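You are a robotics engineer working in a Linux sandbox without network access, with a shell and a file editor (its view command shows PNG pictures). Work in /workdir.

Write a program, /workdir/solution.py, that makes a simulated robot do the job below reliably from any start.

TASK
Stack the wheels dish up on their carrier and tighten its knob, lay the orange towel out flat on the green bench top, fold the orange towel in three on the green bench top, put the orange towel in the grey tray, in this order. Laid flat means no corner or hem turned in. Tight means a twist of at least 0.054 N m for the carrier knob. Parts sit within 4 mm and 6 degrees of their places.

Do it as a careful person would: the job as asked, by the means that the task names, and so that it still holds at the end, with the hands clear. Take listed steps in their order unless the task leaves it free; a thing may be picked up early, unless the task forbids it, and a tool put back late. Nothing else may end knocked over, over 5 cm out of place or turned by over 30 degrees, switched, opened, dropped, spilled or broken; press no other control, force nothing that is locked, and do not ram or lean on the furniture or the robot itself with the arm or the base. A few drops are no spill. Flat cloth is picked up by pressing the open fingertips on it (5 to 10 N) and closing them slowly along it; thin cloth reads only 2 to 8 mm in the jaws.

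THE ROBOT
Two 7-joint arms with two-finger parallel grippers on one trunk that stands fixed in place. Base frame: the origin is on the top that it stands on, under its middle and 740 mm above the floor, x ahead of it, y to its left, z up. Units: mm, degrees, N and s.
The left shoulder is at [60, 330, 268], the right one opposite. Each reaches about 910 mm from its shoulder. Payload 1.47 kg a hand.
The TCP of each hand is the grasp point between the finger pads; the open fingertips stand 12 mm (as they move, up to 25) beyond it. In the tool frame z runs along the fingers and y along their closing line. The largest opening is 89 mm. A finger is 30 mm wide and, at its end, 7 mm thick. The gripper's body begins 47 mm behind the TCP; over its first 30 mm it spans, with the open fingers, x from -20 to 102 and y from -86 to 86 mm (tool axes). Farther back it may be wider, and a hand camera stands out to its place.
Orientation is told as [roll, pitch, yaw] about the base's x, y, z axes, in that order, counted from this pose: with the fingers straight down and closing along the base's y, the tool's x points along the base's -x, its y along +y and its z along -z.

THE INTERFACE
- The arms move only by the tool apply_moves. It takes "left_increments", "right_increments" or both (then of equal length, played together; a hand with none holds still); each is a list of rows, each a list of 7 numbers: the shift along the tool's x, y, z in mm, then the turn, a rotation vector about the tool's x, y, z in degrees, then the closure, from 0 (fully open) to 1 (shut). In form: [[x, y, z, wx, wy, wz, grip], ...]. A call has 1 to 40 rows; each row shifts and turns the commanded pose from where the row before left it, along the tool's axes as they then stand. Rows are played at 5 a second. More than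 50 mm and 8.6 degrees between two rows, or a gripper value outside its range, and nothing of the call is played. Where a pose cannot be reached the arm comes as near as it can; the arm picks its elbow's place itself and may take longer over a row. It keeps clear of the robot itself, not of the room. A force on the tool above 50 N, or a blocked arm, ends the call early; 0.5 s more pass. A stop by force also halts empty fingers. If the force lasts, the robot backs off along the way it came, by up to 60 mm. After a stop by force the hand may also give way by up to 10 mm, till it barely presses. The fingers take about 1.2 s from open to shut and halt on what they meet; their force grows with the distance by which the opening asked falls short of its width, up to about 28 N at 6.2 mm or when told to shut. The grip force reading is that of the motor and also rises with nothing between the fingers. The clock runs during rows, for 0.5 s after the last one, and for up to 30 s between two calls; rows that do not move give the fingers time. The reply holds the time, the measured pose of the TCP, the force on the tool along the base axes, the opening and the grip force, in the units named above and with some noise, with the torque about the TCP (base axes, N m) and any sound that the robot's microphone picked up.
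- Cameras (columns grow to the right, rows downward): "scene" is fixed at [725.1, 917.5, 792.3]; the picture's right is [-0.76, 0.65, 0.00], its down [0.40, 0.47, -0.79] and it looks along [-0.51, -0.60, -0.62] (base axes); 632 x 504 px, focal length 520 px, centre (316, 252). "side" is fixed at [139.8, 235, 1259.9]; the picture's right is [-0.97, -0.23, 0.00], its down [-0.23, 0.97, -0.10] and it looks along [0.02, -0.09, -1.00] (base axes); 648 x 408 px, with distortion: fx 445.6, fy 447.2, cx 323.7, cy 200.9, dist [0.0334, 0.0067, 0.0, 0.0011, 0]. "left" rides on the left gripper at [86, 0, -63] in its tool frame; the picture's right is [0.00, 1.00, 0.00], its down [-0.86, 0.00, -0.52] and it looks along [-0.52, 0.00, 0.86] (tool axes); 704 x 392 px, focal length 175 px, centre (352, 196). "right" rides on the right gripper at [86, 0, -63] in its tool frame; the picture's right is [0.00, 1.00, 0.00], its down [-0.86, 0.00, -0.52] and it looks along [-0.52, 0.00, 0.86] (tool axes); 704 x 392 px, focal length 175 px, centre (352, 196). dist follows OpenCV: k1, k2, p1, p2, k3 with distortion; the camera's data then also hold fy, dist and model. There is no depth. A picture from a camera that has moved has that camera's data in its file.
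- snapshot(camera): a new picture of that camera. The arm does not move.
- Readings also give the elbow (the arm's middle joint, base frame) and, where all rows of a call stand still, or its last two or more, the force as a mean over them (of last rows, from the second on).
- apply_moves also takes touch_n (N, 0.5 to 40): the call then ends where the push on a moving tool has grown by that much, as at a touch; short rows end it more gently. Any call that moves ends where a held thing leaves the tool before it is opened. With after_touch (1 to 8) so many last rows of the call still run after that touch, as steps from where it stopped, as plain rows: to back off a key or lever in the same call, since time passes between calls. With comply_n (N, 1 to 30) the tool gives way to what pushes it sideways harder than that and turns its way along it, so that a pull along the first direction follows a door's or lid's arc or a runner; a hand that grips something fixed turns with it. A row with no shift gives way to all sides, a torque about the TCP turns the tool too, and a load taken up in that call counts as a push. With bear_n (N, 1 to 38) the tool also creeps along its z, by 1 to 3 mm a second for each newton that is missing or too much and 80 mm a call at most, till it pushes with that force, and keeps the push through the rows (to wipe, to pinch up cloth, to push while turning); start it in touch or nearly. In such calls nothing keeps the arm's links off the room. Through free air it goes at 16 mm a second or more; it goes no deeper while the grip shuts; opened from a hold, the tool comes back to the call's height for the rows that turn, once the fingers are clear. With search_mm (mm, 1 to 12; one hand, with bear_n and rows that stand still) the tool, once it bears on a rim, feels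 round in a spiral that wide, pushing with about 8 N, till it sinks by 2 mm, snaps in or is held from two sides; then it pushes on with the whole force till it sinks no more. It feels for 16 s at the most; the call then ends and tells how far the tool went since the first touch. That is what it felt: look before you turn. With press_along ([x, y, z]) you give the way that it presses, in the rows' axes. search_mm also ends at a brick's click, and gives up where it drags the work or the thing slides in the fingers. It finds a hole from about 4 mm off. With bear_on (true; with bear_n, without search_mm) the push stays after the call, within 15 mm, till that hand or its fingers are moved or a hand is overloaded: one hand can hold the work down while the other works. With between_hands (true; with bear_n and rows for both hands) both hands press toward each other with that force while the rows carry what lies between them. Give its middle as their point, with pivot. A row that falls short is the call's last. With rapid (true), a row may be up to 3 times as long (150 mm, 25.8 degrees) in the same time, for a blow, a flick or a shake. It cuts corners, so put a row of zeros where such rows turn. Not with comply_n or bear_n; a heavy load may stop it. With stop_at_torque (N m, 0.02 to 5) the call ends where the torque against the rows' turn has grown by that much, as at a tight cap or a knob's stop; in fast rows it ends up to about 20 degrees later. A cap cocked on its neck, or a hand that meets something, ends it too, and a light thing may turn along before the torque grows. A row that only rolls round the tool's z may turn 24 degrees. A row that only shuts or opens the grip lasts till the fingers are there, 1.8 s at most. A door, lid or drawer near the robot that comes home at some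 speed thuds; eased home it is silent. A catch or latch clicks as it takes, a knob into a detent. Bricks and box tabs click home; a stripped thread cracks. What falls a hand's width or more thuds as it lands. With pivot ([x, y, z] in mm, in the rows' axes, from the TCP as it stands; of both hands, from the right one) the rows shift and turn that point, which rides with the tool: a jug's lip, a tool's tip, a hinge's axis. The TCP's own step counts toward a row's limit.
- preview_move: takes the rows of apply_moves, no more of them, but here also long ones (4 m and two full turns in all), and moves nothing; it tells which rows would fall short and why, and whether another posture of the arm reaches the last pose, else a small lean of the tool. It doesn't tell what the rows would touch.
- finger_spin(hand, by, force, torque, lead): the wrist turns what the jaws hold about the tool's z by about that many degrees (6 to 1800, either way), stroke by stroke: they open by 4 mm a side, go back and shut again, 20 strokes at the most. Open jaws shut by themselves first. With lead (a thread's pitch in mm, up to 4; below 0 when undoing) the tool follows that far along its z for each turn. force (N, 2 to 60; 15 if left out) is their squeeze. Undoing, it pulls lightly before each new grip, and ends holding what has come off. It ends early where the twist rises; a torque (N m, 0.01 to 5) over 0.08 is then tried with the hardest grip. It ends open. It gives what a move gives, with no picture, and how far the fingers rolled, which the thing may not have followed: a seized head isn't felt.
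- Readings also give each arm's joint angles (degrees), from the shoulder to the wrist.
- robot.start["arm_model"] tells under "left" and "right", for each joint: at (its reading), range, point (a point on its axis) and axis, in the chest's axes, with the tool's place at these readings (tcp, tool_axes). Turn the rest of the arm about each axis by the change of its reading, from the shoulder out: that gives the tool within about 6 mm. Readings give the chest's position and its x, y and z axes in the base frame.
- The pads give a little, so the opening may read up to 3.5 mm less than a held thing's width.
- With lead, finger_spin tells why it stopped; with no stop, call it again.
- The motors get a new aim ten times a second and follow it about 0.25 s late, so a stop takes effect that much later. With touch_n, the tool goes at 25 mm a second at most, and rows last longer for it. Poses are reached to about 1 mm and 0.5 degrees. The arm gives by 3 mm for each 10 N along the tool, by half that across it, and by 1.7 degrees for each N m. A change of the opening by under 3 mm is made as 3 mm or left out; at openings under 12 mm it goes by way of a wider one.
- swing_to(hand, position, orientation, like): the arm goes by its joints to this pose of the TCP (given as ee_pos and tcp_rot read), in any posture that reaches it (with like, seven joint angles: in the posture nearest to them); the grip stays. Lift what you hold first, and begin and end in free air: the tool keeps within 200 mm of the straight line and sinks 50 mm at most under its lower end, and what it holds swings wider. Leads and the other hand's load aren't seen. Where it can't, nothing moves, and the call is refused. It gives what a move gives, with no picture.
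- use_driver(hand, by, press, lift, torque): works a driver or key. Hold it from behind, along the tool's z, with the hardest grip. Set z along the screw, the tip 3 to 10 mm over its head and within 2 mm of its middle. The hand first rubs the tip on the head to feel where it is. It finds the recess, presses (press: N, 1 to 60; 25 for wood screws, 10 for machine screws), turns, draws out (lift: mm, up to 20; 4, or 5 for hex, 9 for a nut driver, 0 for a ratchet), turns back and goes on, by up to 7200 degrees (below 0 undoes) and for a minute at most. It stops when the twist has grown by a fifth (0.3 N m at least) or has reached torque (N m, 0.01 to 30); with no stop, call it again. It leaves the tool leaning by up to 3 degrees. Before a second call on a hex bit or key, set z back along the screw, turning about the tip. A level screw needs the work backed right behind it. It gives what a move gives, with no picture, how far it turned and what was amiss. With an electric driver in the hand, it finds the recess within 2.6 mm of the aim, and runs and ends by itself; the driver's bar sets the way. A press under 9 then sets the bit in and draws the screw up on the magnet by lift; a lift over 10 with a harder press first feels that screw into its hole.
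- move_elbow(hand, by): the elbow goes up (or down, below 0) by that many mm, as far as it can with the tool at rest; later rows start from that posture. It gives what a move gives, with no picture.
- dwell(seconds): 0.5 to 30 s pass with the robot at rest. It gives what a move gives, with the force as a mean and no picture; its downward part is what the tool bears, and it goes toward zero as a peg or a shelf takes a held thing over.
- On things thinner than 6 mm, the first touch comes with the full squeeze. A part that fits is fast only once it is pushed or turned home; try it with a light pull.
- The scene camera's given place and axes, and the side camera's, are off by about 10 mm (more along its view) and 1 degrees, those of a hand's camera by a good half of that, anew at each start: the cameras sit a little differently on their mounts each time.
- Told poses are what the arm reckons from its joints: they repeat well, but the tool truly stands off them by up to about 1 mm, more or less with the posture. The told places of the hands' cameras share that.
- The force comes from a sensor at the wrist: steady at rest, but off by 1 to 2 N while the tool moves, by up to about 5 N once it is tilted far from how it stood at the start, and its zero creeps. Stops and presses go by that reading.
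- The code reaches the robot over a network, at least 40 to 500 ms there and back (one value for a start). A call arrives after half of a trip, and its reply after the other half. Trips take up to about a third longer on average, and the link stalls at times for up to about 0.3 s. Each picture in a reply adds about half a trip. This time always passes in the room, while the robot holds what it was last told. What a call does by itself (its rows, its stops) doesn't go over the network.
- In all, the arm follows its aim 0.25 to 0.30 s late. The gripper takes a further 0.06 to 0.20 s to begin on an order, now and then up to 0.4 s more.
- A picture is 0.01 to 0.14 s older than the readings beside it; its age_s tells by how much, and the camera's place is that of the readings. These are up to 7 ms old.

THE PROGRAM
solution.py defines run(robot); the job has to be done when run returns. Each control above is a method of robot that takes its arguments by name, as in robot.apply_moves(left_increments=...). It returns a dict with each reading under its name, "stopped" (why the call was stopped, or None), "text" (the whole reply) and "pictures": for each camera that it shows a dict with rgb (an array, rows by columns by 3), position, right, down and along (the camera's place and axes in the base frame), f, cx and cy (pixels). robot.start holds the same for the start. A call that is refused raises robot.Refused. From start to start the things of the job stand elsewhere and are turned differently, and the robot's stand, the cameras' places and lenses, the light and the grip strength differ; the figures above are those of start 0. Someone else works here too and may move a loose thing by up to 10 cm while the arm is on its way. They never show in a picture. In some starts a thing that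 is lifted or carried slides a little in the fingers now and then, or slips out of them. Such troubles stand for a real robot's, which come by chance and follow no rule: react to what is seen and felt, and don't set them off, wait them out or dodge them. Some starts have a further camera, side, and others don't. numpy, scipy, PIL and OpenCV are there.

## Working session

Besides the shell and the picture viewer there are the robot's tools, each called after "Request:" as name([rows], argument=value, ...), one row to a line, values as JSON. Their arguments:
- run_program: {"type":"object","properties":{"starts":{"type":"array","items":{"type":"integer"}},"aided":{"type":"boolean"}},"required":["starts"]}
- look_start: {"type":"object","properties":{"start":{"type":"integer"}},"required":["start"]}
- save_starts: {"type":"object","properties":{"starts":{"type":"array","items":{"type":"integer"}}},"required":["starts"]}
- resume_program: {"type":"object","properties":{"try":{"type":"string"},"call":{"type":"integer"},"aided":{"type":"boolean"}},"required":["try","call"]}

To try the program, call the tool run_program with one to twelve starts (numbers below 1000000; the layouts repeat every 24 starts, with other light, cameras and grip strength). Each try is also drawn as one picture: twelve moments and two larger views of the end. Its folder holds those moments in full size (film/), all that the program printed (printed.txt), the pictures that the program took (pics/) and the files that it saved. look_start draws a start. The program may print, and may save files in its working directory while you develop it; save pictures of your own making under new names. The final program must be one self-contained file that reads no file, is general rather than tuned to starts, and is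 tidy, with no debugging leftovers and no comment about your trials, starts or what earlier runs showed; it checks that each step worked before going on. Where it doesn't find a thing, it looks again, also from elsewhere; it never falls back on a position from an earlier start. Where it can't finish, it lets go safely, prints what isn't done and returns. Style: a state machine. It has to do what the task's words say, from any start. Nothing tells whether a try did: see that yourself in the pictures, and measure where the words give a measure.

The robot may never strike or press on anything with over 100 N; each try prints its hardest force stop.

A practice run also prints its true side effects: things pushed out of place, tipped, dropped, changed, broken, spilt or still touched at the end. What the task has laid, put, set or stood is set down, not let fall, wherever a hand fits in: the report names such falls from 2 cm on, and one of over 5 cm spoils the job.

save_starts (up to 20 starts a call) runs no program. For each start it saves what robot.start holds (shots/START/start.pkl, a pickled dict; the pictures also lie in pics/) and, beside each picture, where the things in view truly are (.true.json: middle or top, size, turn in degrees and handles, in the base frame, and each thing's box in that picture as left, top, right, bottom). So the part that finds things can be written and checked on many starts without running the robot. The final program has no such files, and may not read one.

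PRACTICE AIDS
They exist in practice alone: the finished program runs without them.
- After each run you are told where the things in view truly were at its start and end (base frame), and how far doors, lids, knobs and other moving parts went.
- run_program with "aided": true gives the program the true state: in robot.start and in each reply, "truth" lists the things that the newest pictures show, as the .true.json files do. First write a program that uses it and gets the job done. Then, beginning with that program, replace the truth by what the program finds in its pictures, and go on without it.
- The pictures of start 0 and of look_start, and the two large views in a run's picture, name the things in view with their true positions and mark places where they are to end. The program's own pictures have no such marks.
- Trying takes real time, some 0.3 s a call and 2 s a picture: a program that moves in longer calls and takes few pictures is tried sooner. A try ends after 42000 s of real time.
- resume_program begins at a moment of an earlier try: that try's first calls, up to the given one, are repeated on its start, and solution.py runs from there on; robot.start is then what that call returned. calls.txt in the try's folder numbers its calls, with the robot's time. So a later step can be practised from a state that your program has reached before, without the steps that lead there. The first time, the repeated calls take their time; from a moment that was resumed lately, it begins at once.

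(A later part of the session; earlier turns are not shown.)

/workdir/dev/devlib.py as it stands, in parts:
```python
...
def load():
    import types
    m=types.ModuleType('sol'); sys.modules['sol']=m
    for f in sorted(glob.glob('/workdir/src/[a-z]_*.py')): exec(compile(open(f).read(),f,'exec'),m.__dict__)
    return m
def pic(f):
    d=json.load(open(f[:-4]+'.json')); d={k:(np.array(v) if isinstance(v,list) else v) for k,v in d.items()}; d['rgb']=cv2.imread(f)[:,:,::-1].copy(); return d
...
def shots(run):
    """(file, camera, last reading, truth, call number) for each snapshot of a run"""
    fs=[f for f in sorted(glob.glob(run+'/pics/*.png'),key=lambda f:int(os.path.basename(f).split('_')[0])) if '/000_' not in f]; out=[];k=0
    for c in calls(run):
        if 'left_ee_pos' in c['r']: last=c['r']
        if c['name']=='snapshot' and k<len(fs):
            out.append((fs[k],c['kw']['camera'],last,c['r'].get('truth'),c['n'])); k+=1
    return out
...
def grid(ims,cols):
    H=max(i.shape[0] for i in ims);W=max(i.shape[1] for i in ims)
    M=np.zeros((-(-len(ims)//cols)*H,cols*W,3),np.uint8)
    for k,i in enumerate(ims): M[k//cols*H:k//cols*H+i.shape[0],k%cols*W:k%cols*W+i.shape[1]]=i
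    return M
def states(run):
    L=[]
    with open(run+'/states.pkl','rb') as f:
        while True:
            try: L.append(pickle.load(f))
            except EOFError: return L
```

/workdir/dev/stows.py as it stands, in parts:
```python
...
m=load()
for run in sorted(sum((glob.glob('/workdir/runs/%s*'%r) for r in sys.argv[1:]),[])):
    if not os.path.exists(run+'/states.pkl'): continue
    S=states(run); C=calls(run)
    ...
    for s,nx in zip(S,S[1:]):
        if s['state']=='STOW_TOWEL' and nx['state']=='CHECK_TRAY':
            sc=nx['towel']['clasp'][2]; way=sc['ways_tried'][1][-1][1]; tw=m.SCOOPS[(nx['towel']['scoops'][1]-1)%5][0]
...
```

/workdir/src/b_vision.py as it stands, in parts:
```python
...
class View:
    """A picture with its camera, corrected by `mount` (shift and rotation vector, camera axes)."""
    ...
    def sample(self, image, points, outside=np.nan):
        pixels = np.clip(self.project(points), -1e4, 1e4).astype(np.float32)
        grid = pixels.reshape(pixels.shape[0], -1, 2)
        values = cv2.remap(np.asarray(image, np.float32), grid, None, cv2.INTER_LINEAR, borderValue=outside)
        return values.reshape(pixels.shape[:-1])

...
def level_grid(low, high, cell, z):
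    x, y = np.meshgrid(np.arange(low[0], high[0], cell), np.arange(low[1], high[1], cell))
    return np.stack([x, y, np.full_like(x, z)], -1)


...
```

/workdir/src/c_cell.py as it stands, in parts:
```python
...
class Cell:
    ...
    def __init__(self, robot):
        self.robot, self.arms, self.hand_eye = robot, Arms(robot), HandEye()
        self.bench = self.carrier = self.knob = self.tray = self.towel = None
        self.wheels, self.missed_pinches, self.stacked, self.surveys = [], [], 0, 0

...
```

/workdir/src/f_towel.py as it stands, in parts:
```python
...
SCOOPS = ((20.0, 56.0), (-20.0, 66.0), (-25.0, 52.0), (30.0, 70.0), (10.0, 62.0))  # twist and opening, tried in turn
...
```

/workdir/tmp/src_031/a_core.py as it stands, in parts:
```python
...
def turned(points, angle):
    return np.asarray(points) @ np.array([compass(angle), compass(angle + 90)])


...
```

Request:
run_program(starts=[204,205,206,207,208,209,210,211,217,220,223,227], aided=true)

```text
start 204: the program ran to its end; ended at 709 s after 376 calls; force stops 0; side effects: none; picture: runs/033_start204/film.png
truly, at the start (base frame, mm): wheel carrier middle [103.0, -188.0, 64.0], turned 147.0 degrees; dish wheel middle [487.0, 12.0, 13.0], turned 143.0 degrees; dish wheel middle [351.0, 277.0, 13.0], turned 60.0 degrees; dish wheel middle [467.0, 113.0, 13.0], turned 1.0 degrees; dish wheel middle [203.0, 97.0, 13.0], turned -126.0 degrees; carrier knob middle [321.0, -97.0, 9.0], turned -14.0 degrees; orange towel middle [350.0, -281.0, 14.0], its own corners [[249.0, -380.0, 1.0], [257.0, -306.0, 1.0], [497.0, -196.0, 1.0], [455.0, -385.0, 1.0]], 43% lying open; green bench top top [180.0, -220.0, 0.0], turned 90.0 degrees; grey tray top [204.0, -606.0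, 4.0], turned 105.0 degrees; grey tray middle [204.0, -606.0, 13.0], turned 105.0 degrees
truly, at the end (base frame, mm): wheel carrier middle [102.0, -186.0, 64.0], turned 132.0 degrees; dish wheel middle [102.0, -186.0, 53.0], turned 162.0 degrees; dish wheel middle [102.0, -186.0, 105.0], turned 46.0 degrees; dish wheel middle [102.0, -186.0, 79.0], turned -10.0 degrees; dish wheel middle [103.0, -186.0, 27.0], turned 5.0 degrees; carrier knob middle [102.0, -186.0, 126.0], turned -8.0 degrees; orange towel middle [210.0, -607.0, 9.0], its own corners [[69.0, -594.0, 5.0], [290.0, -554.0, 5.0], [334.0, -644.0, 20.0], [103.0, -676.0, 9.0]], 34% lying open; green bench top top [180.0, -220.0, 0.0], turned 90.0 degrees; grey tray top [212.0, -605.0, 4.0], turned 105.0 degrees; grey tray middle [212.0, -605.0, 13.0], turned 105.0 degrees

start 205: the program ran to its end; ended at 960 s after 471 calls; force stops 0; side effects: none; picture: runs/033_start205/film.png
truly, at the start (base frame, mm): wheel carrier middle [464.0, 24.0, 64.0], turned -158.0 degrees; dish wheel middle [441.0, 208.0, 13.0], turned -109.0 degrees; dish wheel middle [149.0, 162.0, 13.0], turned 136.0 degrees; dish wheel middle [165.0, -70.0, 13.0], turned -64.0 degrees; dish wheel middle [280.0, 218.0, 13.0], turned -10.0 degrees; carrier knob middle [306.0, 1.0, 9.0], turned -109.0 degrees; orange towel middle [285.0, -279.0, 18.0], its own corners [[206.0, -377.0, 1.0], [206.0, -268.0, 1.0], [430.0, -231.0, 2.0], [366.0, -371.0, 2.0]], 34% lying open; green bench top top [180.0, -220.0, 0.0], turned 90.0 degrees; grey tray top [334.0, -504.0, 4.0], turned 79.0 degrees; grey tray middle [334.0, -504.0, 13.0], turned 79.0 degrees
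truly, at the end (base frame, mm): wheel carrier middle [463.0, 23.0, 64.0], turned 178.0 degrees; dish wheel middle [463.0, 23.0, 27.0], turned -133.0 degrees; dish wheel middle [463.0, 23.0, 105.0], turned 109.0 degrees; dish wheel middle [463.0, 23.0, 79.0], turned -88.0 degrees; dish wheel middle [463.0, 22.0, 53.0], turned -34.0 degrees; carrier knob middle [463.0, 23.0, 126.0], turned 67.0 degrees; orange towel middle [343.0, -499.0, 11.0], its own corners [[249.0, -430.0, 12.0], [451.0, -460.0, 12.0], [449.0, -568.0, 5.0], [221.0, -547.0, 17.0]], 33% lying open; green bench top top [180.0, -220.0, 0.0], turned 90.0 degrees; grey tray top [338.0, -505.0, 4.0], turned 79.0 degrees; grey tray middle [338.0, -505.0, 13.0], turned 79.0 degrees

start 206: the program ran to its end; ended at 898 s after 411 calls; force stops 0; side effects: none; picture: runs/033_start206/film.png
truly, at the start (base frame, mm): wheel carrier middle [204.0, -80.0, 64.0], turned 125.0 degrees; dish wheel middle [389.0, 33.0, 13.0], turned -143.0 degrees; dish wheel middle [485.0, 49.0, 13.0], turned 61.0 degrees; dish wheel middle [103.0, 46.0, 13.0], turned 128.0 degrees; dish wheel middle [202.0, 193.0, 13.0], turned 82.0 degrees; carrier knob middle [350.0, 205.0, 9.0], turned 18.0 degrees; orange towel middle [266.0, -286.0, 15.0], its own corners [[221.0, -344.0, 1.0], [170.0, -252.0, 1.0], [435.0, -252.0, 1.0], [299.0, -427.0, 1.0]], 42% lying open; green bench top top [180.0, -220.0, 0.0], turned 90.0 degrees; grey tray top [302.0, -621.0, 4.0], turned 63.0 degrees; grey tray middle [302.0, -621.0, 13.0], turned 63.0 degrees
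truly, at the end (base frame, mm): wheel carrier middle [203.0, -80.0, 64.0], turned 126.0 degrees; dish wheel middle [203.0, -81.0, 27.0], turned -120.0 degrees; dish wheel middle [203.0, -80.0, 79.0], turned 64.0 degrees; dish wheel middle [203.0, -80.0, 105.0], turned 130.0 degrees; dish wheel middle [203.0, -80.0, 53.0], turned 83.0 degrees; carrier knob middle [203.0, -80.0, 126.0], turned 105.0 degrees; orange towel middle [304.0, -619.0, 9.0], its own corners [[163.0, -603.0, 5.0], [379.0, -721.0, 5.0], [442.0, -635.0, 14.0], [222.0, -516.0, 20.0]], 33% lying open; green bench top top [180.0, -220.0, 0.0], turned 90.0 degrees; grey tray top [302.0, -621.0, 4.0], turned 63.0 degrees; grey tray middle [302.0, -621.0, 13.0], turned 63.0 degrees

start 207: the program ran to its end; ended at 558 s after 272 calls; force stops 0; side effects: none; picture: runs/033_start207/film.png
truly, at the start (base frame, mm): wheel carrier middle [371.0, 210.0, 64.0], turned -95.0 degrees; dish wheel middle [263.0, 99.0, 13.0], turned 64.0 degrees; dish wheel middle [417.0, 39.0, 13.0], turned -107.0 degrees; dish wheel middle [47.0, 112.0, 13.0], turned -126.0 degrees; dish wheel middle [147.0, 8.0, 13.0], turned 47.0 degrees; carrier knob middle [229.0, 25.0, 9.0], turned -174.0 degrees; orange towel middle [313.0, -204.0, 17.0], its own corners [[302.0, -294.0, 1.0], [219.0, -233.0, 1.0], [415.0, -74.0, 1.0], [402.0, -297.0, 1.0]], 39% lying open; green bench top top [180.0, -120.0, 0.0], turned 90.0 degrees; grey tray top [333.0, -469.0, 4.0], turned 106.0 degrees; grey tray middle [333.0, -469.0, 13.0], turned 106.0 degrees
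truly, at the end (base frame, mm): wheel carrier middle [370.0, 210.0, 64.0], turned -116.0 degrees; dish wheel middle [371.0, 211.0, 27.0], turned 43.0 degrees; dish wheel middle [370.0, 210.0, 53.0], turned -129.0 degrees; dish wheel middle [370.0, 211.0, 105.0], turned 174.0 degrees; dish wheel middle [370.0, 211.0, 79.0], turned 26.0 degrees; carrier knob middle [370.0, 210.0, 126.0], turned 37.0 degrees; orange towel middle [339.0, -462.0, 10.0], its own corners [[209.0, -436.0, 24.0], [450.0, -386.0, 8.0], [427.0, -489.0, 8.0], [216.0, -521.0, 5.0]], 33% lying open; green bench top top [180.0, -120.0, 0.0], turned 90.0 degrees; grey tray top [333.0, -469.0, 4.0], turned 106.0 degrees; grey tray middle [333.0, -469.0, 13.0], turned 106.0 degrees

start 208: the program ran to its end; ended at 1057 s after 446 calls; force stops 0; side effects: none; picture: runs/033_start208/film.png
truly, at the start (base frame, mm): wheel carrier middle [274.0, 118.0, 64.0], turned 174.0 degrees; dish wheel middle [376.0, 146.0, 13.0], turned 117.0 degrees; dish wheel middle [111.0, 148.0, 13.0], turned 115.0 degrees; dish wheel middle [391.0, 258.0, 13.0], turned 171.0 degrees; dish wheel middle [235.0, 271.0, 13.0], turned 29.0 degrees; carrier knob middle [305.0, 295.0, 9.0], turned -177.0 degrees; orange towel middle [272.0, -52.0, 18.0], its own corners [[221.0, -162.0, 23.0], [183.0, -71.0, 1.0], [388.0, 66.0, 1.0], [327.0, -77.0, 3.0]], 38% lying open; green bench top top [180.0, -20.0, 0.0], turned 90.0 degrees; grey tray top [336.0, -381.0, 4.0], turned 94.0 degrees; grey tray middle [336.0, -381.0, 13.0], turned 94.0 degrees
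truly, at the end (base frame, mm): wheel carrier middle [272.0, 116.0, 64.0], turned 159.0 degrees; dish wheel middle [272.0, 117.0, 27.0], turned 132.0 degrees; dish wheel middle [272.0, 116.0, 105.0], turned 99.0 degrees; dish wheel middle [272.0, 116.0, 79.0], turned 156.0 degrees; dish wheel middle [272.0, 116.0, 53.0], turned 13.0 degrees; carrier knob middle [272.0, 116.0, 126.0], turned -18.0 degrees; orange towel middle [303.0, -368.0, 9.0], its own corners [[428.0, -306.0, 8.0], [207.0, -324.0, 6.0], [184.0, -435.0, 7.0], [426.0, -402.0, 19.0]], 33% lying open; green bench top top [180.0, -20.0, 0.0], turned 90.0 degrees; grey tray top [307.0, -378.0, 4.0], turned 93.0 degrees; grey tray middle [307.0, -378.0, 13.0], turned 93.0 degrees

start 209: the program ran to its end; ended at 2036 s after 762 calls; force stops 0; side effects: none; picture: runs/033_start209/film.png
truly, at the start (base frame, mm): wheel carrier middle [243.0, 199.0, 64.0], turned -69.0 degrees; dish wheel middle [124.0, 443.0, 13.0], turned 173.0 degrees; dish wheel middle [435.0, 227.0, 13.0], turned 37.0 degrees; dish wheel middle [260.0, 397.0, 13.0], turned 84.0 degrees; dish wheel middle [351.0, 328.0, 13.0], turned 2.0 degrees; carrier knob middle [138.0, 192.0, 9.0], turned -94.0 degrees; orange towel middle [278.0, -47.0, 19.0], its own corners [[225.0, -120.0, 1.0], [178.0, -27.0, 1.0], [440.0, -18.0, 1.0], [314.0, -175.0, 30.0]], 35% lying open; green bench top top [180.0, -20.0, 0.0], turned 90.0 degrees; grey tray top [329.0, -264.0, 4.0], turned 96.0 degrees; grey tray middle [329.0, -264.0, 13.0], turned 96.0 degrees
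truly, at the end (base frame, mm): wheel carrier middle [244.0, 199.0, 64.0], turned -81.0 degrees; dish wheel middle [244.0, 199.0, 105.0], turned -76.0 degrees; dish wheel middle [244.0, 199.0, 53.0], turned -3.0 degrees; dish wheel middle [244.0, 199.0, 79.0], turned 75.0 degrees; dish wheel middle [244.0, 199.0, 27.0], turned -11.0 degrees; carrier knob middle [244.0, 199.0, 126.0], turned 68.0 degrees; orange towel middle [322.0, -248.0, 10.0], its own corners [[216.0, -320.0, 28.0], [443.0, -277.0, 14.0], [454.0, -208.0, 11.0], [223.0, -226.0, 5.0]], 36% lying open; green bench top top [180.0, -20.0, 0.0], turned 90.0 degrees; grey tray top [328.0, -264.0, 4.0], turned 96.0 degrees; grey tray middle [328.0, -264.0, 13.0], turned 96.0 degrees

start 210: the program ran to its end; ended at 765 s after 394 calls; force stops 0; side effects: none; picture: runs/033_start210/film.png
truly, at the start (base frame, mm): wheel carrier middle [250.0, 306.0, 64.0], turned 151.0 degrees; dish wheel middle [448.0, 382.0, 13.0], turned 97.0 degrees; dish wheel middle [445.0, 555.0, 13.0], turned 169.0 degrees; dish wheel middle [417.0, 466.0, 13.0], turned -106.0 degrees; dish wheel middle [151.0, 604.0, 13.0], turned -32.0 degrees; carrier knob middle [154.0, 419.0, 9.0], turned -125.0 degrees; orange towel middle [358.0, 129.0, 13.0], its own corners [[251.0, 24.0, 1.0], [254.0, 136.0, 1.0], [518.0, 213.0, 1.0], [425.0, 101.0, 26.0]], 42% lying open; green bench top top [180.0, 180.0, 0.0], turned 90.0 degrees; grey tray top [264.0, -128.0, 4.0], turned 94.0 degrees; grey tray middle [264.0, -128.0, 13.0], turned 94.0 degrees
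truly, at the end (base frame, mm): wheel carrier middle [250.0, 306.0, 64.0], turned 136.0 degrees; dish wheel middle [249.0, 306.0, 27.0], turned 139.0 degrees; dish wheel middle [249.0, 306.0, 79.0], turned 153.0 degrees; dish wheel middle [249.0, 306.0, 53.0], turned -113.0 degrees; dish wheel middle [249.0, 306.0, 105.0], turned -40.0 degrees; carrier knob middle [250.0, 306.0, 126.0], turned 72.0 degrees; orange towel middle [293.0, -123.0, 11.0], its own corners [[375.0, -58.0, 5.0], [169.0, -81.0, 5.0], [177.0, -193.0, 21.0], [400.0, -157.0, 7.0]], 30% lying open; green bench top top [180.0, 180.0, 0.0], turned 90.0 degrees; grey tray top [264.0, -128.0, 4.0], turned 94.0 degrees

start 211: the program ran to its end; ended at 672 s after 326 calls; force stops 0; side effects: none; picture: runs/033_start211/film.png
truly, at the start (base frame, mm): wheel carrier middle [271.0, 59.0, 64.0], turned 132.0 degrees; dish wheel middle [511.0, 117.0, 13.0], turned 156.0 degrees; dish wheel middle [313.0, 324.0, 13.0], turned 135.0 degrees; dish wheel middle [115.0, 223.0, 13.0], turned 29.0 degrees; dish wheel middle [400.0, 27.0, 13.0], turned 126.0 degrees; carrier knob middle [215.0, 162.0, 9.0], turned -162.0 degrees; orange towel middle [361.0, -149.0, 16.0], its own corners [[301.0, -225.0, 1.0], [275.0, -125.0, 1.0], [490.0, -141.0, 2.0], [407.0, -275.0, 1.0]], 40% lying open; green bench top top [180.0, -120.0, 0.0], turned 90.0 degrees; grey tray top [245.0, -521.0, 4.0], turned 95.0 degrees; grey tray middle [245.0, -521.0, 13.0], turned 95.0 degrees
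truly, at the end (base frame, mm): wheel carrier middle [321.0, 95.0, 64.0], turned 117.0 degrees; dish wheel middle [321.0, 95.0, 53.0], turned 142.0 degrees; dish wheel middle [321.0, 95.0, 79.0], turned 118.0 degrees; dish wheel middle [321.0, 95.0, 105.0], turned 16.0 degrees; dish wheel middle [321.0, 95.0, 27.0], turned 113.0 degrees; carrier knob middle [321.0, 95.0, 126.0], turned 24.0 degrees; orange towel middle [242.0, -518.0, 9.0], its own corners [[102.0, -485.0, 5.0], [328.0, -494.0, 5.0], [370.0, -567.0, 5.0], [125.0, -570.0, 16.0]], 35% lying open; green bench top top [180.0, -120.0, 0.0], turned 90.0 degrees; grey tray top [246.0, -521.0, 4.0], turned 95.0 degrees; grey tray middle [246.0, -521.0, 13.0], turned 95.0 degrees

start 217: the program ran to its end; ended at 1370 s after 557 calls; force stops 0; side effects: none; picture: runs/033_start217/film.png
truly, at the start (base frame, mm): wheel carrier middle [231.0, -99.0, 64.0], turned -47.0 degrees; dish wheel middle [333.0, 155.0, 13.0], turned 85.0 degrees; dish wheel middle [434.0, 123.0, 13.0], turned -82.0 degrees; dish wheel middle [215.0, 229.0, 13.0], turned -97.0 degrees; dish wheel middle [295.0, 25.0, 13.0], turned 66.0 degrees; carrier knob middle [103.0, 29.0, 9.0], turned -46.0 degrees; orange towel middle [263.0, -284.0, 16.0], its own corners [[250.0, -377.0, 1.0], [193.0, -308.0, 1.0], [409.0, -216.0, 1.0], [299.0, -373.0, 1.0]], 32% lying open; green bench top top [180.0, -220.0, 0.0], turned 90.0 degrees; grey tray top [206.0, -526.0, 4.0], turned 98.0 degrees; grey tray middle [206.0, -526.0, 13.0], turned 98.0 degrees
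truly, at the end (base frame, mm): wheel carrier middle [229.0, -97.0, 64.0], turned -145.0 degrees; dish wheel middle [230.0, -97.0, 53.0], turned -9.0 degrees; dish wheel middle [230.0, -97.0, 79.0], turned -180.0 degrees; dish wheel middle [230.0, -97.0, 105.0], turned 166.0 degrees; dish wheel middle [230.0, -98.0, 27.0], turned -32.0 degrees; carrier knob middle [229.0, -97.0, 126.0], turned -53.0 degrees; orange towel middle [208.0, -516.0, 9.0], its own corners [[77.0, -459.0, 21.0], [327.0, -467.0, 10.0], [338.0, -568.0, 5.0], [98.0, -560.0, 7.0]], 34% lying open; green bench top top [180.0, -220.0, 0.0], turned 90.0 degrees; grey tray top [208.0, -526.0, 4.0], turned 98.0 degrees; grey tray middle [208.0, -526.0, 13.0], turned 98.0 degrees

start 220: the program ran to its end; ended at 1057 s after 468 calls; force stops 0; side effects: none; picture: runs/033_start220/film.png
truly, at the start (base frame, mm): wheel carrier middle [255.0, -54.0, 64.0], turned 163.0 degrees; dish wheel middle [375.0, -88.0, 13.0], turned 176.0 degrees; dish wheel middle [414.0, 238.0, 13.0], turned 67.0 degrees; dish wheel middle [114.0, -20.0, 13.0], turned 115.0 degrees; dish wheel middle [382.0, 45.0, 13.0], turned 124.0 degrees; carrier knob middle [497.0, 39.0, 9.0], turned 114.0 degrees; orange towel middle [309.0, -283.0, 18.0], its own corners [[263.0, -345.0, 1.0], [210.0, -261.0, 1.0], [409.0, -270.0, 1.0], [319.0, -315.0, 6.0]], 30% lying open; green bench top top [180.0, -220.0, 0.0], turned 90.0 degrees; grey tray top [194.0, -545.0, 4.0], turned 95.0 degrees; grey tray middle [194.0, -545.0, 13.0], turned 95.0 degrees
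truly, at the end (base frame, mm): wheel carrier middle [256.0, -54.0, 64.0], turned 139.0 degrees; dish wheel middle [255.0, -54.0, 27.0], turned 152.0 degrees; dish wheel middle [256.0, -54.0, 79.0], turned 43.0 degrees; dish wheel middle [255.0, -54.0, 105.0], turned 90.0 degrees; dish wheel middle [256.0, -54.0, 53.0], turned 100.0 degrees; carrier knob middle [256.0, -54.0, 126.0], turned -137.0 degrees; orange towel middle [205.0, -546.0, 10.0], its own corners [[330.0, -589.0, 8.0], [81.0, -603.0, 5.0], [81.0, -495.0, 24.0], [301.0, -494.0, 7.0]], 31% lying open; green bench top top [180.0, -220.0, 0.0], turned 90.0 degrees; grey tray top [194.0, -545.0, 4.0], turned 95.0 degrees; grey tray middle [194.0, -545.0, 13.0], turned 95.0 degrees

start 223: the program ran to its end; ended at 948 s after 390 calls; force stops 0; side effects: none; picture: runs/033_start223/film.png
truly, at the start (base frame, mm): wheel carrier middle [419.0, 278.0, 64.0], turned 156.0 degrees; dish wheel middle [319.0, 76.0, 13.0], turned 172.0 degrees; dish wheel middle [163.0, 77.0, 13.0], turned 6.0 degrees; dish wheel middle [258.0, 315.0, 13.0], turned -42.0 degrees; dish wheel middle [229.0, 216.0, 13.0], turned 127.0 degrees; carrier knob middle [441.0, 116.0, 9.0], turned 95.0 degrees; orange towel middle [344.0, -176.0, 13.0], its own corners [[296.0, -246.0, 1.0], [262.0, -158.0, 1.0], [496.0, -143.0, 4.0], [399.0, -209.0, 9.0]], 38% lying open; green bench top top [180.0, -120.0, 0.0], turned 90.0 degrees; grey tray top [315.0, -448.0, 4.0], turned 116.0 degrees; grey tray middle [315.0, -448.0, 13.0], turned 116.0 degrees
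truly, at the end (base frame, mm): wheel carrier middle [420.0, 275.0, 64.0], turned 135.0 degrees; dish wheel middle [420.0, 276.0, 79.0], turned 151.0 degrees; dish wheel middle [420.0, 275.0, 105.0], turned -14.0 degrees; dish wheel middle [420.0, 275.0, 27.0], turned -63.0 degrees; dish wheel middle [420.0, 276.0, 53.0], turned 106.0 degrees; carrier knob middle [420.0, 275.0, 126.0], turned -49.0 degrees; orange towel middle [335.0, -453.0, 9.0], its own corners [[252.0, -567.0, 7.0], [461.0, -427.0, 5.0], [418.0, -351.0, 21.0], [208.0, -454.0, 13.0]], 33% lying open; green bench top top [180.0, -120.0, 0.0], turned 90.0 degrees; grey tray top [329.0, -444.0, 4.0], turned 116.0 degrees; grey tray middle [329.0, -444.0, 13.0], turned 116.0 degrees

start 227: the program ran to its end; ended at 866 s after 385 calls; force stops 0; side effects: none; picture: runs/033_start227/film.png
truly, at the start (base frame, mm): wheel carrier middle [249.0, 117.0, 64.0], turned 16.0 degrees; dish wheel middle [402.0, -63.0, 13.0], turned -66.0 degrees; dish wheel middle [501.0, -50.0, 13.0], turned -68.0 degrees; dish wheel middle [407.0, 137.0, 13.0], turned -153.0 degrees; dish wheel middle [153.0, -79.0, 13.0], turned -120.0 degrees; carrier knob middle [401.0, 17.0, 9.0], turned 52.0 degrees; orange towel middle [350.0, -312.0, 13.0], its own corners [[299.0, -372.0, 1.0], [263.0, -274.0, 1.0], [523.0, -273.0, 1.0], [393.0, -444.0, 1.0]], 44% lying open; green bench top top [180.0, -220.0, 0.0], turned 90.0 degrees; grey tray top [220.0, -606.0, 4.0], turned 68.0 degrees; grey tray middle [220.0, -606.0, 13.0], turned 68.0 degrees
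truly, at the end (base frame, mm): wheel carrier middle [249.0, 117.0, 64.0], turned 3.0 degrees; dish wheel middle [248.0, 118.0, 79.0], turned 77.0 degrees; dish wheel middle [249.0, 117.0, 105.0], turned -75.0 degrees; dish wheel middle [249.0, 118.0, 27.0], turned -165.0 degrees; dish wheel middle [249.0, 117.0, 53.0], turned -133.0 degrees; carrier knob middle [249.0, 117.0, 126.0], turned 114.0 degrees; orange towel middle [220.0, -598.0, 8.0], its own corners [[141.0, -481.0, 6.0], [356.0, -616.0, 14.0], [305.0, -694.0, 5.0], [85.0, -586.0, 5.0]], 35% lying open; green bench top top [180.0, -220.0, 0.0], turned 90.0 degrees; grey tray top [223.0, -609.0, 4.0], turned 67.0 degrees; grey tray middle [223.0, -609.0, 13.0], turned 67.0 degrees
```

```bash
cd /workdir; python3 dev/tale.py 033 204 205 206 207 208 209 210 211 217 220 223 227 | fold -w 230; cat dev/tuck.py | head -30
```

```text
204 {CHECK_CARRIER: no loose wheel is in view} {CHECK_CARRIER: the knob is not in view} @383.6 42 |#235 s195 88 (19) d45 92 (20) |#284 s226 96 (6) d45 97 (-2) FOLD#322 34 267x125 SC#332 w6.8 w4.4 33 263x125 SC#351 w7.2 w6.5 STOW#3
60 265x134 34 {The job is done.}
205 @262.3 33 |#153 s170 88 (27) d45 97 (1) d35 97 (0) FOLD#219 33 260x119 SC#229 w8.2 w5.5 {SCOOP_TOWEL: a layer of the towel slipped out} 17 151x130 |#261 s314 65 |#292 s217 89 (36) d45 96 (6) d45 98 (6) d45 98 (11) |#368 TURN s
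224 96 (5) d0 FOLD#396 32 260x117 SC#409 w9.0 32 257x119 SC#422 w12.1 31 254x123 SC#433 w9.8 31 256x122 SC#444 w6.6 w6.6 STOW#454 261x136 34 {The job is done.}
206 @264.7 43 |#153 s215 94 (15) d10 |#180 TURN s226 96 (18) d30 96 (10) d25 95 (10) |#248 TURN s225 93 (13) d30 94 (10) |#295 TURN s227 84 |#310 s227 94 (25) d45 97 (6) d25 97 (2) FOLD#368 32 259x117 SC#381 w6.4 w6.4 STOW#394 266
x129 34 {The job is done.}
207 @304.6 39 |#155 s225 94 (7) d45 96 (-3) FOLD#210 33 259x119 SC#220 w12.0 31 256x118 SC#233 w5.5 30 251x119 SC#245 w6.5 w6.1 STOW#255 260x127 33 {The job is done.}
208 @255.5 37 |#144 s223 87 (92) d10 |#166 TURN s224 76 |#184 s280 81 |#208 miss 81 |#220 80 |#229 s224 62 |#259 s304 {LAY_TOWEL: stopped in row 1 (left hand): the arm was blocked (forearm } REGAIN s304 78 |#286 s183 75 |#309 s314
 95 (2) |#326 s209 93 (7) d30 96 (1) d30 96 (3) FOLD#395 32 257x119 SC#405 w10.9 31 253x119 SC#423 w6.5 w6.0 STOW#432 267x128 34 {The job is done.}
209 {BRING_OVER_ROD: stopped in row 10 (right hand): the held thing left th} {BRING_OVER_ROD: stopped in row 10 (left hand): the held thing left the} {BRING_OVER_ROD: stopped in row 20 (left hand): the held thing left the} @631.7 
35 |#268 miss 35 |#284 34 |#296 one s0 44 |#307 s203 {LAY_TOWEL: stopped in row 14 (left hand): the held thing left the tool} REGAIN s0 40 |#322 miss 39 |#331 one s0 47 |#342 one s0 46 |#354 one s0 42 |#366 s145 80 |#396 s144 81 |
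#414 miss 82 |#426 s309 94 (13) |#450 s210 83 |#462 s306 94 (11) |#489 s214 94 (10) d40 96 (8) BRUSH13 97 (6) |#546 TURN s236 95 (14) d45 97 (7) d45 98 (6) BRUSH12 97 (6) d45 97 (8) d40 98 (5) |#639 TURN s239 97 (-3) d30 98 (-3) F
OLD#673 miss 95 (10) d45 98 (-2) FOLD#704 96 (0) FOLD#717 34 273x122 SC#728 w12.5 32 267x124 SC#741 w8.0 w5.6 STOW#751 264x144 36 {The job is done.}
210 {CHECK_CARRIER: the knob is not in view} @336.3 40 |#195 s239 89 |#224 s235 91 (32) d45 95 (14) d25 97 (15) |#265 TURN s227 97 (11) d45 99 (9) d45 99 (2) FOLD#314 32 262x119 SC#324 w6.5 w4.0 32 259x124 SC#341 w4.9 30 253x120 S
C#352 w5.2 29 255x120 SC#363 w4.9 27 239x127 SC#373 w6.8 w6.8 STOW#382 258x127 31 {The job is done.}
211 @290.6 40 |#169 s186 {LAY_TOWEL: there is no room for the elbow} REGAIN s186 90 (31) d45 94 (15) d20 95 (11) |#226 s215 {LAY_TOWEL: there is no room for the elbow} REGAIN s214 95 (11) d30 97 (-2) FOLD#276 34 268x124 SC#288 w8.
9 33 265x125 SC#301 w6.3 w5.9 STOW#311 269x141 35 {The job is done.}
217 @325.9 31 |#165 s225 81 |#187 s234 81 |#201 s219 {CHECK_TOWEL: there is no clear way for the arm} 95 (10) d30 97 (-1) FOLD#250 33 263x118 SC#262 w11.3 32 260x118 SC#281 w8.1 w5.2 30 256x122 SC#293 w6.7 w6.4 STOW#302 268x146 37
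 37 267x146 SC#317 w7.2 w6.7 STOW#327 266x147 34 34 266x146 |#340 one s0 22 |#359 s298 55 |#379 s250 69 |#396 s196 83 |#410 s233 93 (20) d10 |#427 TURN s215 94 (21) d25 96 (16) |#472 TURN s228 95 (12) d25 98 (6) FOLD#516 33 263x11
8 SC#532 w7.2 w6.7 STOW#543 274x131 35 {The job is done.}
220 @256.4 31 |#142 s175 48 |#162 s280 {LAY_TOWEL: an arm fell short} REGAIN s277 75 |#180 s194 82 |#197 s187 88 (62) d25 95 (24) d10 |#239 TURN s221 97 (9) d15 98 (8) d20 99 (3) d30 100 (4) d20 99 (4) |#331 TURN s231 98 (-1) d25 
98 (-4) FOLD#374 33 261x118 SC#384 w4.7 31 258x118 SC#399 w11.2 31 248x122 SC#411 w4.7 31 255x119 SC#424 w6.5 w6.1 STOW#434 259x137 34 34 260x137 SC#446 w7.2 w7.2 STOW#455 258x134 32 {The job is done.}
223 @292.9 37 |#141 s185 83 |#156 s190 93 (20) d45 94 (19) |#184 s224 97 (3) d45 97 (-1) FOLD#224 33 261x119 SC#236 w6.8 w6.8 STOW#248 274x161 40 40 273x162 |#267 one s0 40 |#280 miss 39 |#290 s207 91 (29) d45 97 (0) d25 97 (0) FO
LD#334 33 261x120 SC#347 w3.5 32 258x121 SC#361 w7.7 w7.3 STOW#371 259x128 33 {The job is done.}
227 {BRING_OVER_ROD: stopped in row 9 (left hand): the held thing left the } @562.0 42 |#262 s180 92 (9) d30 96 (4) d45 96 (1) FOLD#327 33 260x119 SC#343 w7.6 w4.8 31 256x118 SC#363 w6.7 w6.3 STOW#372 266x124 34 {The job is done.}
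"""true inward displacement of each corner after each action (^ = raised)"""
import sys,re,json,numpy as np
I=np.array([(-178,-127),(-178,127),(178,127),(178,-127)],float)
def tuck(C):
    best=None
    for m in (1,-1):
        J=I*[1,m]; w=np.ones(4)
        for k in range(12):
            a=J-np.average(J,0,w); b=C[:,:2]-np.average(C[:,:2],0,w); t=np.arctan2((w*(a[:,0]*b[:,1]-a[:,1]*b[:,0])).sum(),(w*(a*b).sum(1)).sum())
            e=np.linalg.norm(a@np.array([[np.cos(t),np.sin(t)],[-np.sin(t),np.cos(t)]])-b,axis=1); w=1/(3+e)**1.5
        if best is None or e.sum()<best.sum(): best=e
    return ','.join('%d%s%d'%(i,'^' if C[i,2]>2.5 else '_',x) for i,x in enumerate(best) if x>11) or 'ok'
for s in sys.argv[2:]:
    s,*lim=s.split(':'); run=f'/workdir/runs/{sys.argv[1]}_start{s}'; T={};O={}
    for l in open(run+'/calls.json'):
        if '"truth"' in l:
            c=json.loads(l); t=[t for t in c['r'].get('truth') or [] if t['name']=='orange towel']
            if t: T[c['n']]=np.array(t[0]['own_corners']); O[c['n']]=t[0]['lies_open']
    out=[];st=None
    for l in open(run+'/log.txt'):
        w=l.split()
        if w[0]=='DEV' and w[1].endswith('_TOWEL'):
            st,n=w[1],int(w[2])
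            if lim and n>int(lim[0]): break
            if st in('LIFT_TOWEL','SMOOTH_TOWEL','FOLD_TOWEL'):
                k=max(k for k in T if k<=n); C=T[k]; out.append('[%s]'%(tuck(C) if O[k]>.8 else O[k]))
            if st=='FOLD_TOWEL' and not lim: break
        if l.startswith('DEV pinch') and st in('LIFT_TOWEL','SMOOTH_TOWEL'):
            d=[np.linalg.norm(C[:,:2]-np.array(eval(m))[:2],axis=1) for m in re.findall(r'array\((\[.*?\])\)',l)]
            out.append(('| L' if st=='LIFT_TOWEL' else 'd')+''.join(str(x.argmin()) if x.min()<(32 if st=='LIFT_TOWEL' else 99) else 'x' for x in d))
```

```bash
cd /workdir; python3 dev/tuck.py 033 204 205 206 207 208 209 210 211 217 220 223 227 | awk '{print $1, $(NF-4), $(NF-3), $(NF-2), $(NF-1), $NF}'; python3 dev/stows.py 033; cat dev/stowpics.py | head -20
```

```text
"""pictures from the last STOW on: stowpics.py RUN starts"""
import sys,re; sys.path.insert(0,'/workdir/dev')
from devlib import *
S=load(); rows=[]; N=int(os.environ.get('N',6)); Z=230
for s in sys.argv[2:]:
    run=glob.glob(f'/workdir/runs/{s}*' if sys.argv[1]=='-' else f'/workdir/runs/{sys.argv[1]}_start{s}')[0]; n0=[int(l.split()[2]) for l in open(run+'/log.txt') if l.startswith('DEV STOW')][0]
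    SH=shots(run); k=max([i for i,x in enumerate(SH) if x[4]<=n0] or [0]); ims=[]
    for f,cam,last,tr,n in SH[k:]:
        t=[x for x in tr or [] if x['name']=='orange towel']
        if not t or (cam!='scene' and last[cam+'_ee_pos'][2]<150): continue
        t=t[0]; v=S.View(pic(f)); c=np.array(t['centre']); p=v.project(c); sc=Z/(340*v.focal[0]/np.linalg.norm(c-v.position))
        im=cv2.warpAffine(cv2.imread(f),np.array([[sc,0,Z/2-sc*p[0]],[0,sc,Z/2-sc*p[1]]]),(Z,Z),flags=cv2.INTER_CUBIC)
        for j,q in enumerate(t['own_corners']): u=(v.project(np.array(q))-p)*sc+Z/2; cv2.putText(im,str(j),(int(u[0])-3,int(u[1])+3),0,.35,(0,0,0))
        cv2.putText(im,f"{s} #{n} {t['lies_open']} z{t['top_z']:.0f}",(4,14),0,.5,(255,255,255)); ims.append(im)
    rows+=(ims+[ims[0]*0]*N)[:N]
cv2.imwrite('/workdir/tmp/a.png',grid(rows,N))Traceback (most recent call last):
  File "/workdir/dev/tuck.py", line 22, in <module>
    if w[0]=='DEV' and w[1].endswith('_TOWEL'):
                       ~^^^
IndexError: list index out of range
Traceback (most recent call last):
  File "/workdir/dev/stows.py", line 14, in <module>
    sc=nx['towel']['clasp'][2]; way=sc['ways_tried'][1][-1][1]; tw=m.SCOOPS[(nx['towel']['scoops'][1]-1)%5][0]
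                                    ~~^^^^^^^^^^^^^^
KeyError: 'ways_tried'
```

```bash
cd /workdir; sed -i "s/        w=l.split()$/        w=l.split()+['','']/" dev/tuck.py; sed -i "s/way=sc\['ways_tried'\]/way=(sc.get('ways_tried') or nx['towel']['ways_tried'])/" dev/stows.py; python3 dev/tuck.py 033 204 205 206 207 208 209 210 211 217 220 223 227 | awk '{print $1, $(NF-4), $(NF-3), $(NF-2), $(NF-1), $NF}'; python3 dev/stows.py 033
cat > dev/traypics.py <<'E'
"""traypics.py RUN...: the CHECK_TRAY pictures, in plan, way of laying to the right (tmp/a.png)"""
import sys; sys.path.insert(0,'/workdir/dev')
from devlib import *
m=load(); ims=[]
for run in sorted(sum((glob.glob('/workdir/runs/%s*'%r) for r in sys.argv[1:]),[])):
    if not os.path.exists(run+'/states.pkl'): continue
    SH=shots(run)
    for s in states(run):
        if s['state']!='CHECK_TRAY': continue
        sc=s['towel']['clasp'][2]; way=(sc.get('ways_tried') or s['towel']['ways_tried'])[1][-1][1]; tw=m.SCOOPS[(s['towel']['scoops'][1]-1)%5][0]
        f,cam,last,tr,n=[x for x in SH if x[4]>s['n']][0]; mt=dict((a[1],b[1]) for a,b in s['cell']['hand_eye'][2]['mount'][2]); v=m.View(pic(f),np.array(mt[cam]))
        c=np.array(s['cell']['towel'][1]); g=m.level_grid((-185,-115),(185,115),1.0,0)[::-1]; P=np.concatenate([c+m.turned(g[...,:2],way),np.full(g.shape[:2]+(1,),10.)],-1)
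        im=np.dstack([v.sample(ch,P,0) for ch in cv2.split(cv2.imread(f))]); im=np.clip(im,0,255).astype(np.uint8).copy()
        for t in tr or []:
            if t['name']=='orange towel':
                for j,q in enumerate(t['own_corners']): u=m.turned(np.array(q[:2])-c,-way); cv2.putText(im,'%d:%d'%(j,q[2]),(int(u[0]+185)-3,int(115-u[1])+3),0,.35,(255,255,255))
        cv2.putText(im,f"{run[-12:].replace('start','')} #{n} tw{tw:.0f} s{sc['side'][1]:.0f}",(4,12),0,.45,(0,0,0)); ims.append(im)
cv2.imwrite('/workdir/tmp/a.png',grid(ims,4))
E
python3 dev/traypics.py 033
```

```text
204 | L10 [ok] d23 [ok]
205 [0_27,3_33] d10 [ok] d10 [ok]
206 [0^15,1^12,3_15] d10 [ok] d23 [ok]
207 | L23 [3_14] d10 [ok]
208 [3_18] d01 [ok] d01 [ok]
209 | L01 [ok] d32 [ok]
210 [3_19] d10 [3_16] d23 [ok]
211 | L01 [ok] d32 [ok]
217 | L10 [1_20] d10 [ok]
220 | L01 [ok] d32 [ok]
223 | L23 [ok] d10 [ok]
227 [2_19,3_24] d10 [2^12] d23 [2_13,3_12]
033_204 tw -20.0 side 1.0 tail [-129.    4.] head [ 98. -20.] skew -6 maxy 69 top 27.0 tray [ 8. -1.]
033_205 tw 30.0 side 1.0 tail [-104.   -3.] head [112.  13.] skew 4 maxy 66 top 45.0 tray [ 4. -0.]
033_206 tw 20.0 side -1.0 tail [-125.    5.] head [123.  -2.] skew -2 maxy 57 top 32.0 tray [0. 0.]
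033_207 tw -25.0 side 1.0 tail [-118.   24.] head [110.   1.] skew -6 maxy 66 top 32.0 tray [0. 0.]
033_208 tw -20.0 side -1.0 tail [-121.  -18.] head [111.  -4.] skew 3 maxy 66 top 27.0 tray [29. -5.]
033_209 tw -20.0 side 1.0 tail [-122.   -9.] head [109.  -2.] skew 2 maxy 49 top 37.0 tray [ 1. -0.]
033_210 tw 10.0 side 1.0 tail [-91.  -3.] head [125.  12.] skew 4 maxy 62 top 37.0 tray [0. 0.]
033_211 tw -20.0 side 1.0 tail [-133.    5.] head [102. -18.] skew -6 maxy 57 top 32.0 tray [ 1. -0.]
033_217 tw -25.0 side 1.0 tail [-115.   31.] head [122.  10.] skew -5 maxy 96 top 25.0 tray [0. 0.]
033_217 tw 30.0 side 1.0 tail [-108.   22.] head [111.   0.] skew -6 maxy 91 top 32.0 tray [0. 0.]
033_217 tw 20.0 side 1.0 tail [-117.   33.] head [124.  -9.] skew -10 maxy 85 top 33.0 tray [ 2. -0.]
033_220 tw 30.0 side 1.0 tail [-110.   35.] head [126.  11.] skew -6 maxy 96 top 29.0 tray [0. 0.]
033_220 tw 10.0 side 1.0 tail [-113.    6.] head [121.  -7.] skew -3 maxy 60 top 36.0 tray [0. 0.]
033_223 tw 20.0 side 1.0 tail [-117.   23.] head [127. -11.] skew -8 maxy 97 top 28.0 tray [0. 0.]
033_223 tw -20.0 side 1.0 tail [-118.  -16.] head [123.   1.] skew 4 maxy 77 top 30.0 tray [14. -3.]
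033_227 tw -20.0 side 1.0 tail [-131.   27.] head [117.  -0.] skew -6 maxy 86 top 26.0 tray [ 4. -2.]
```

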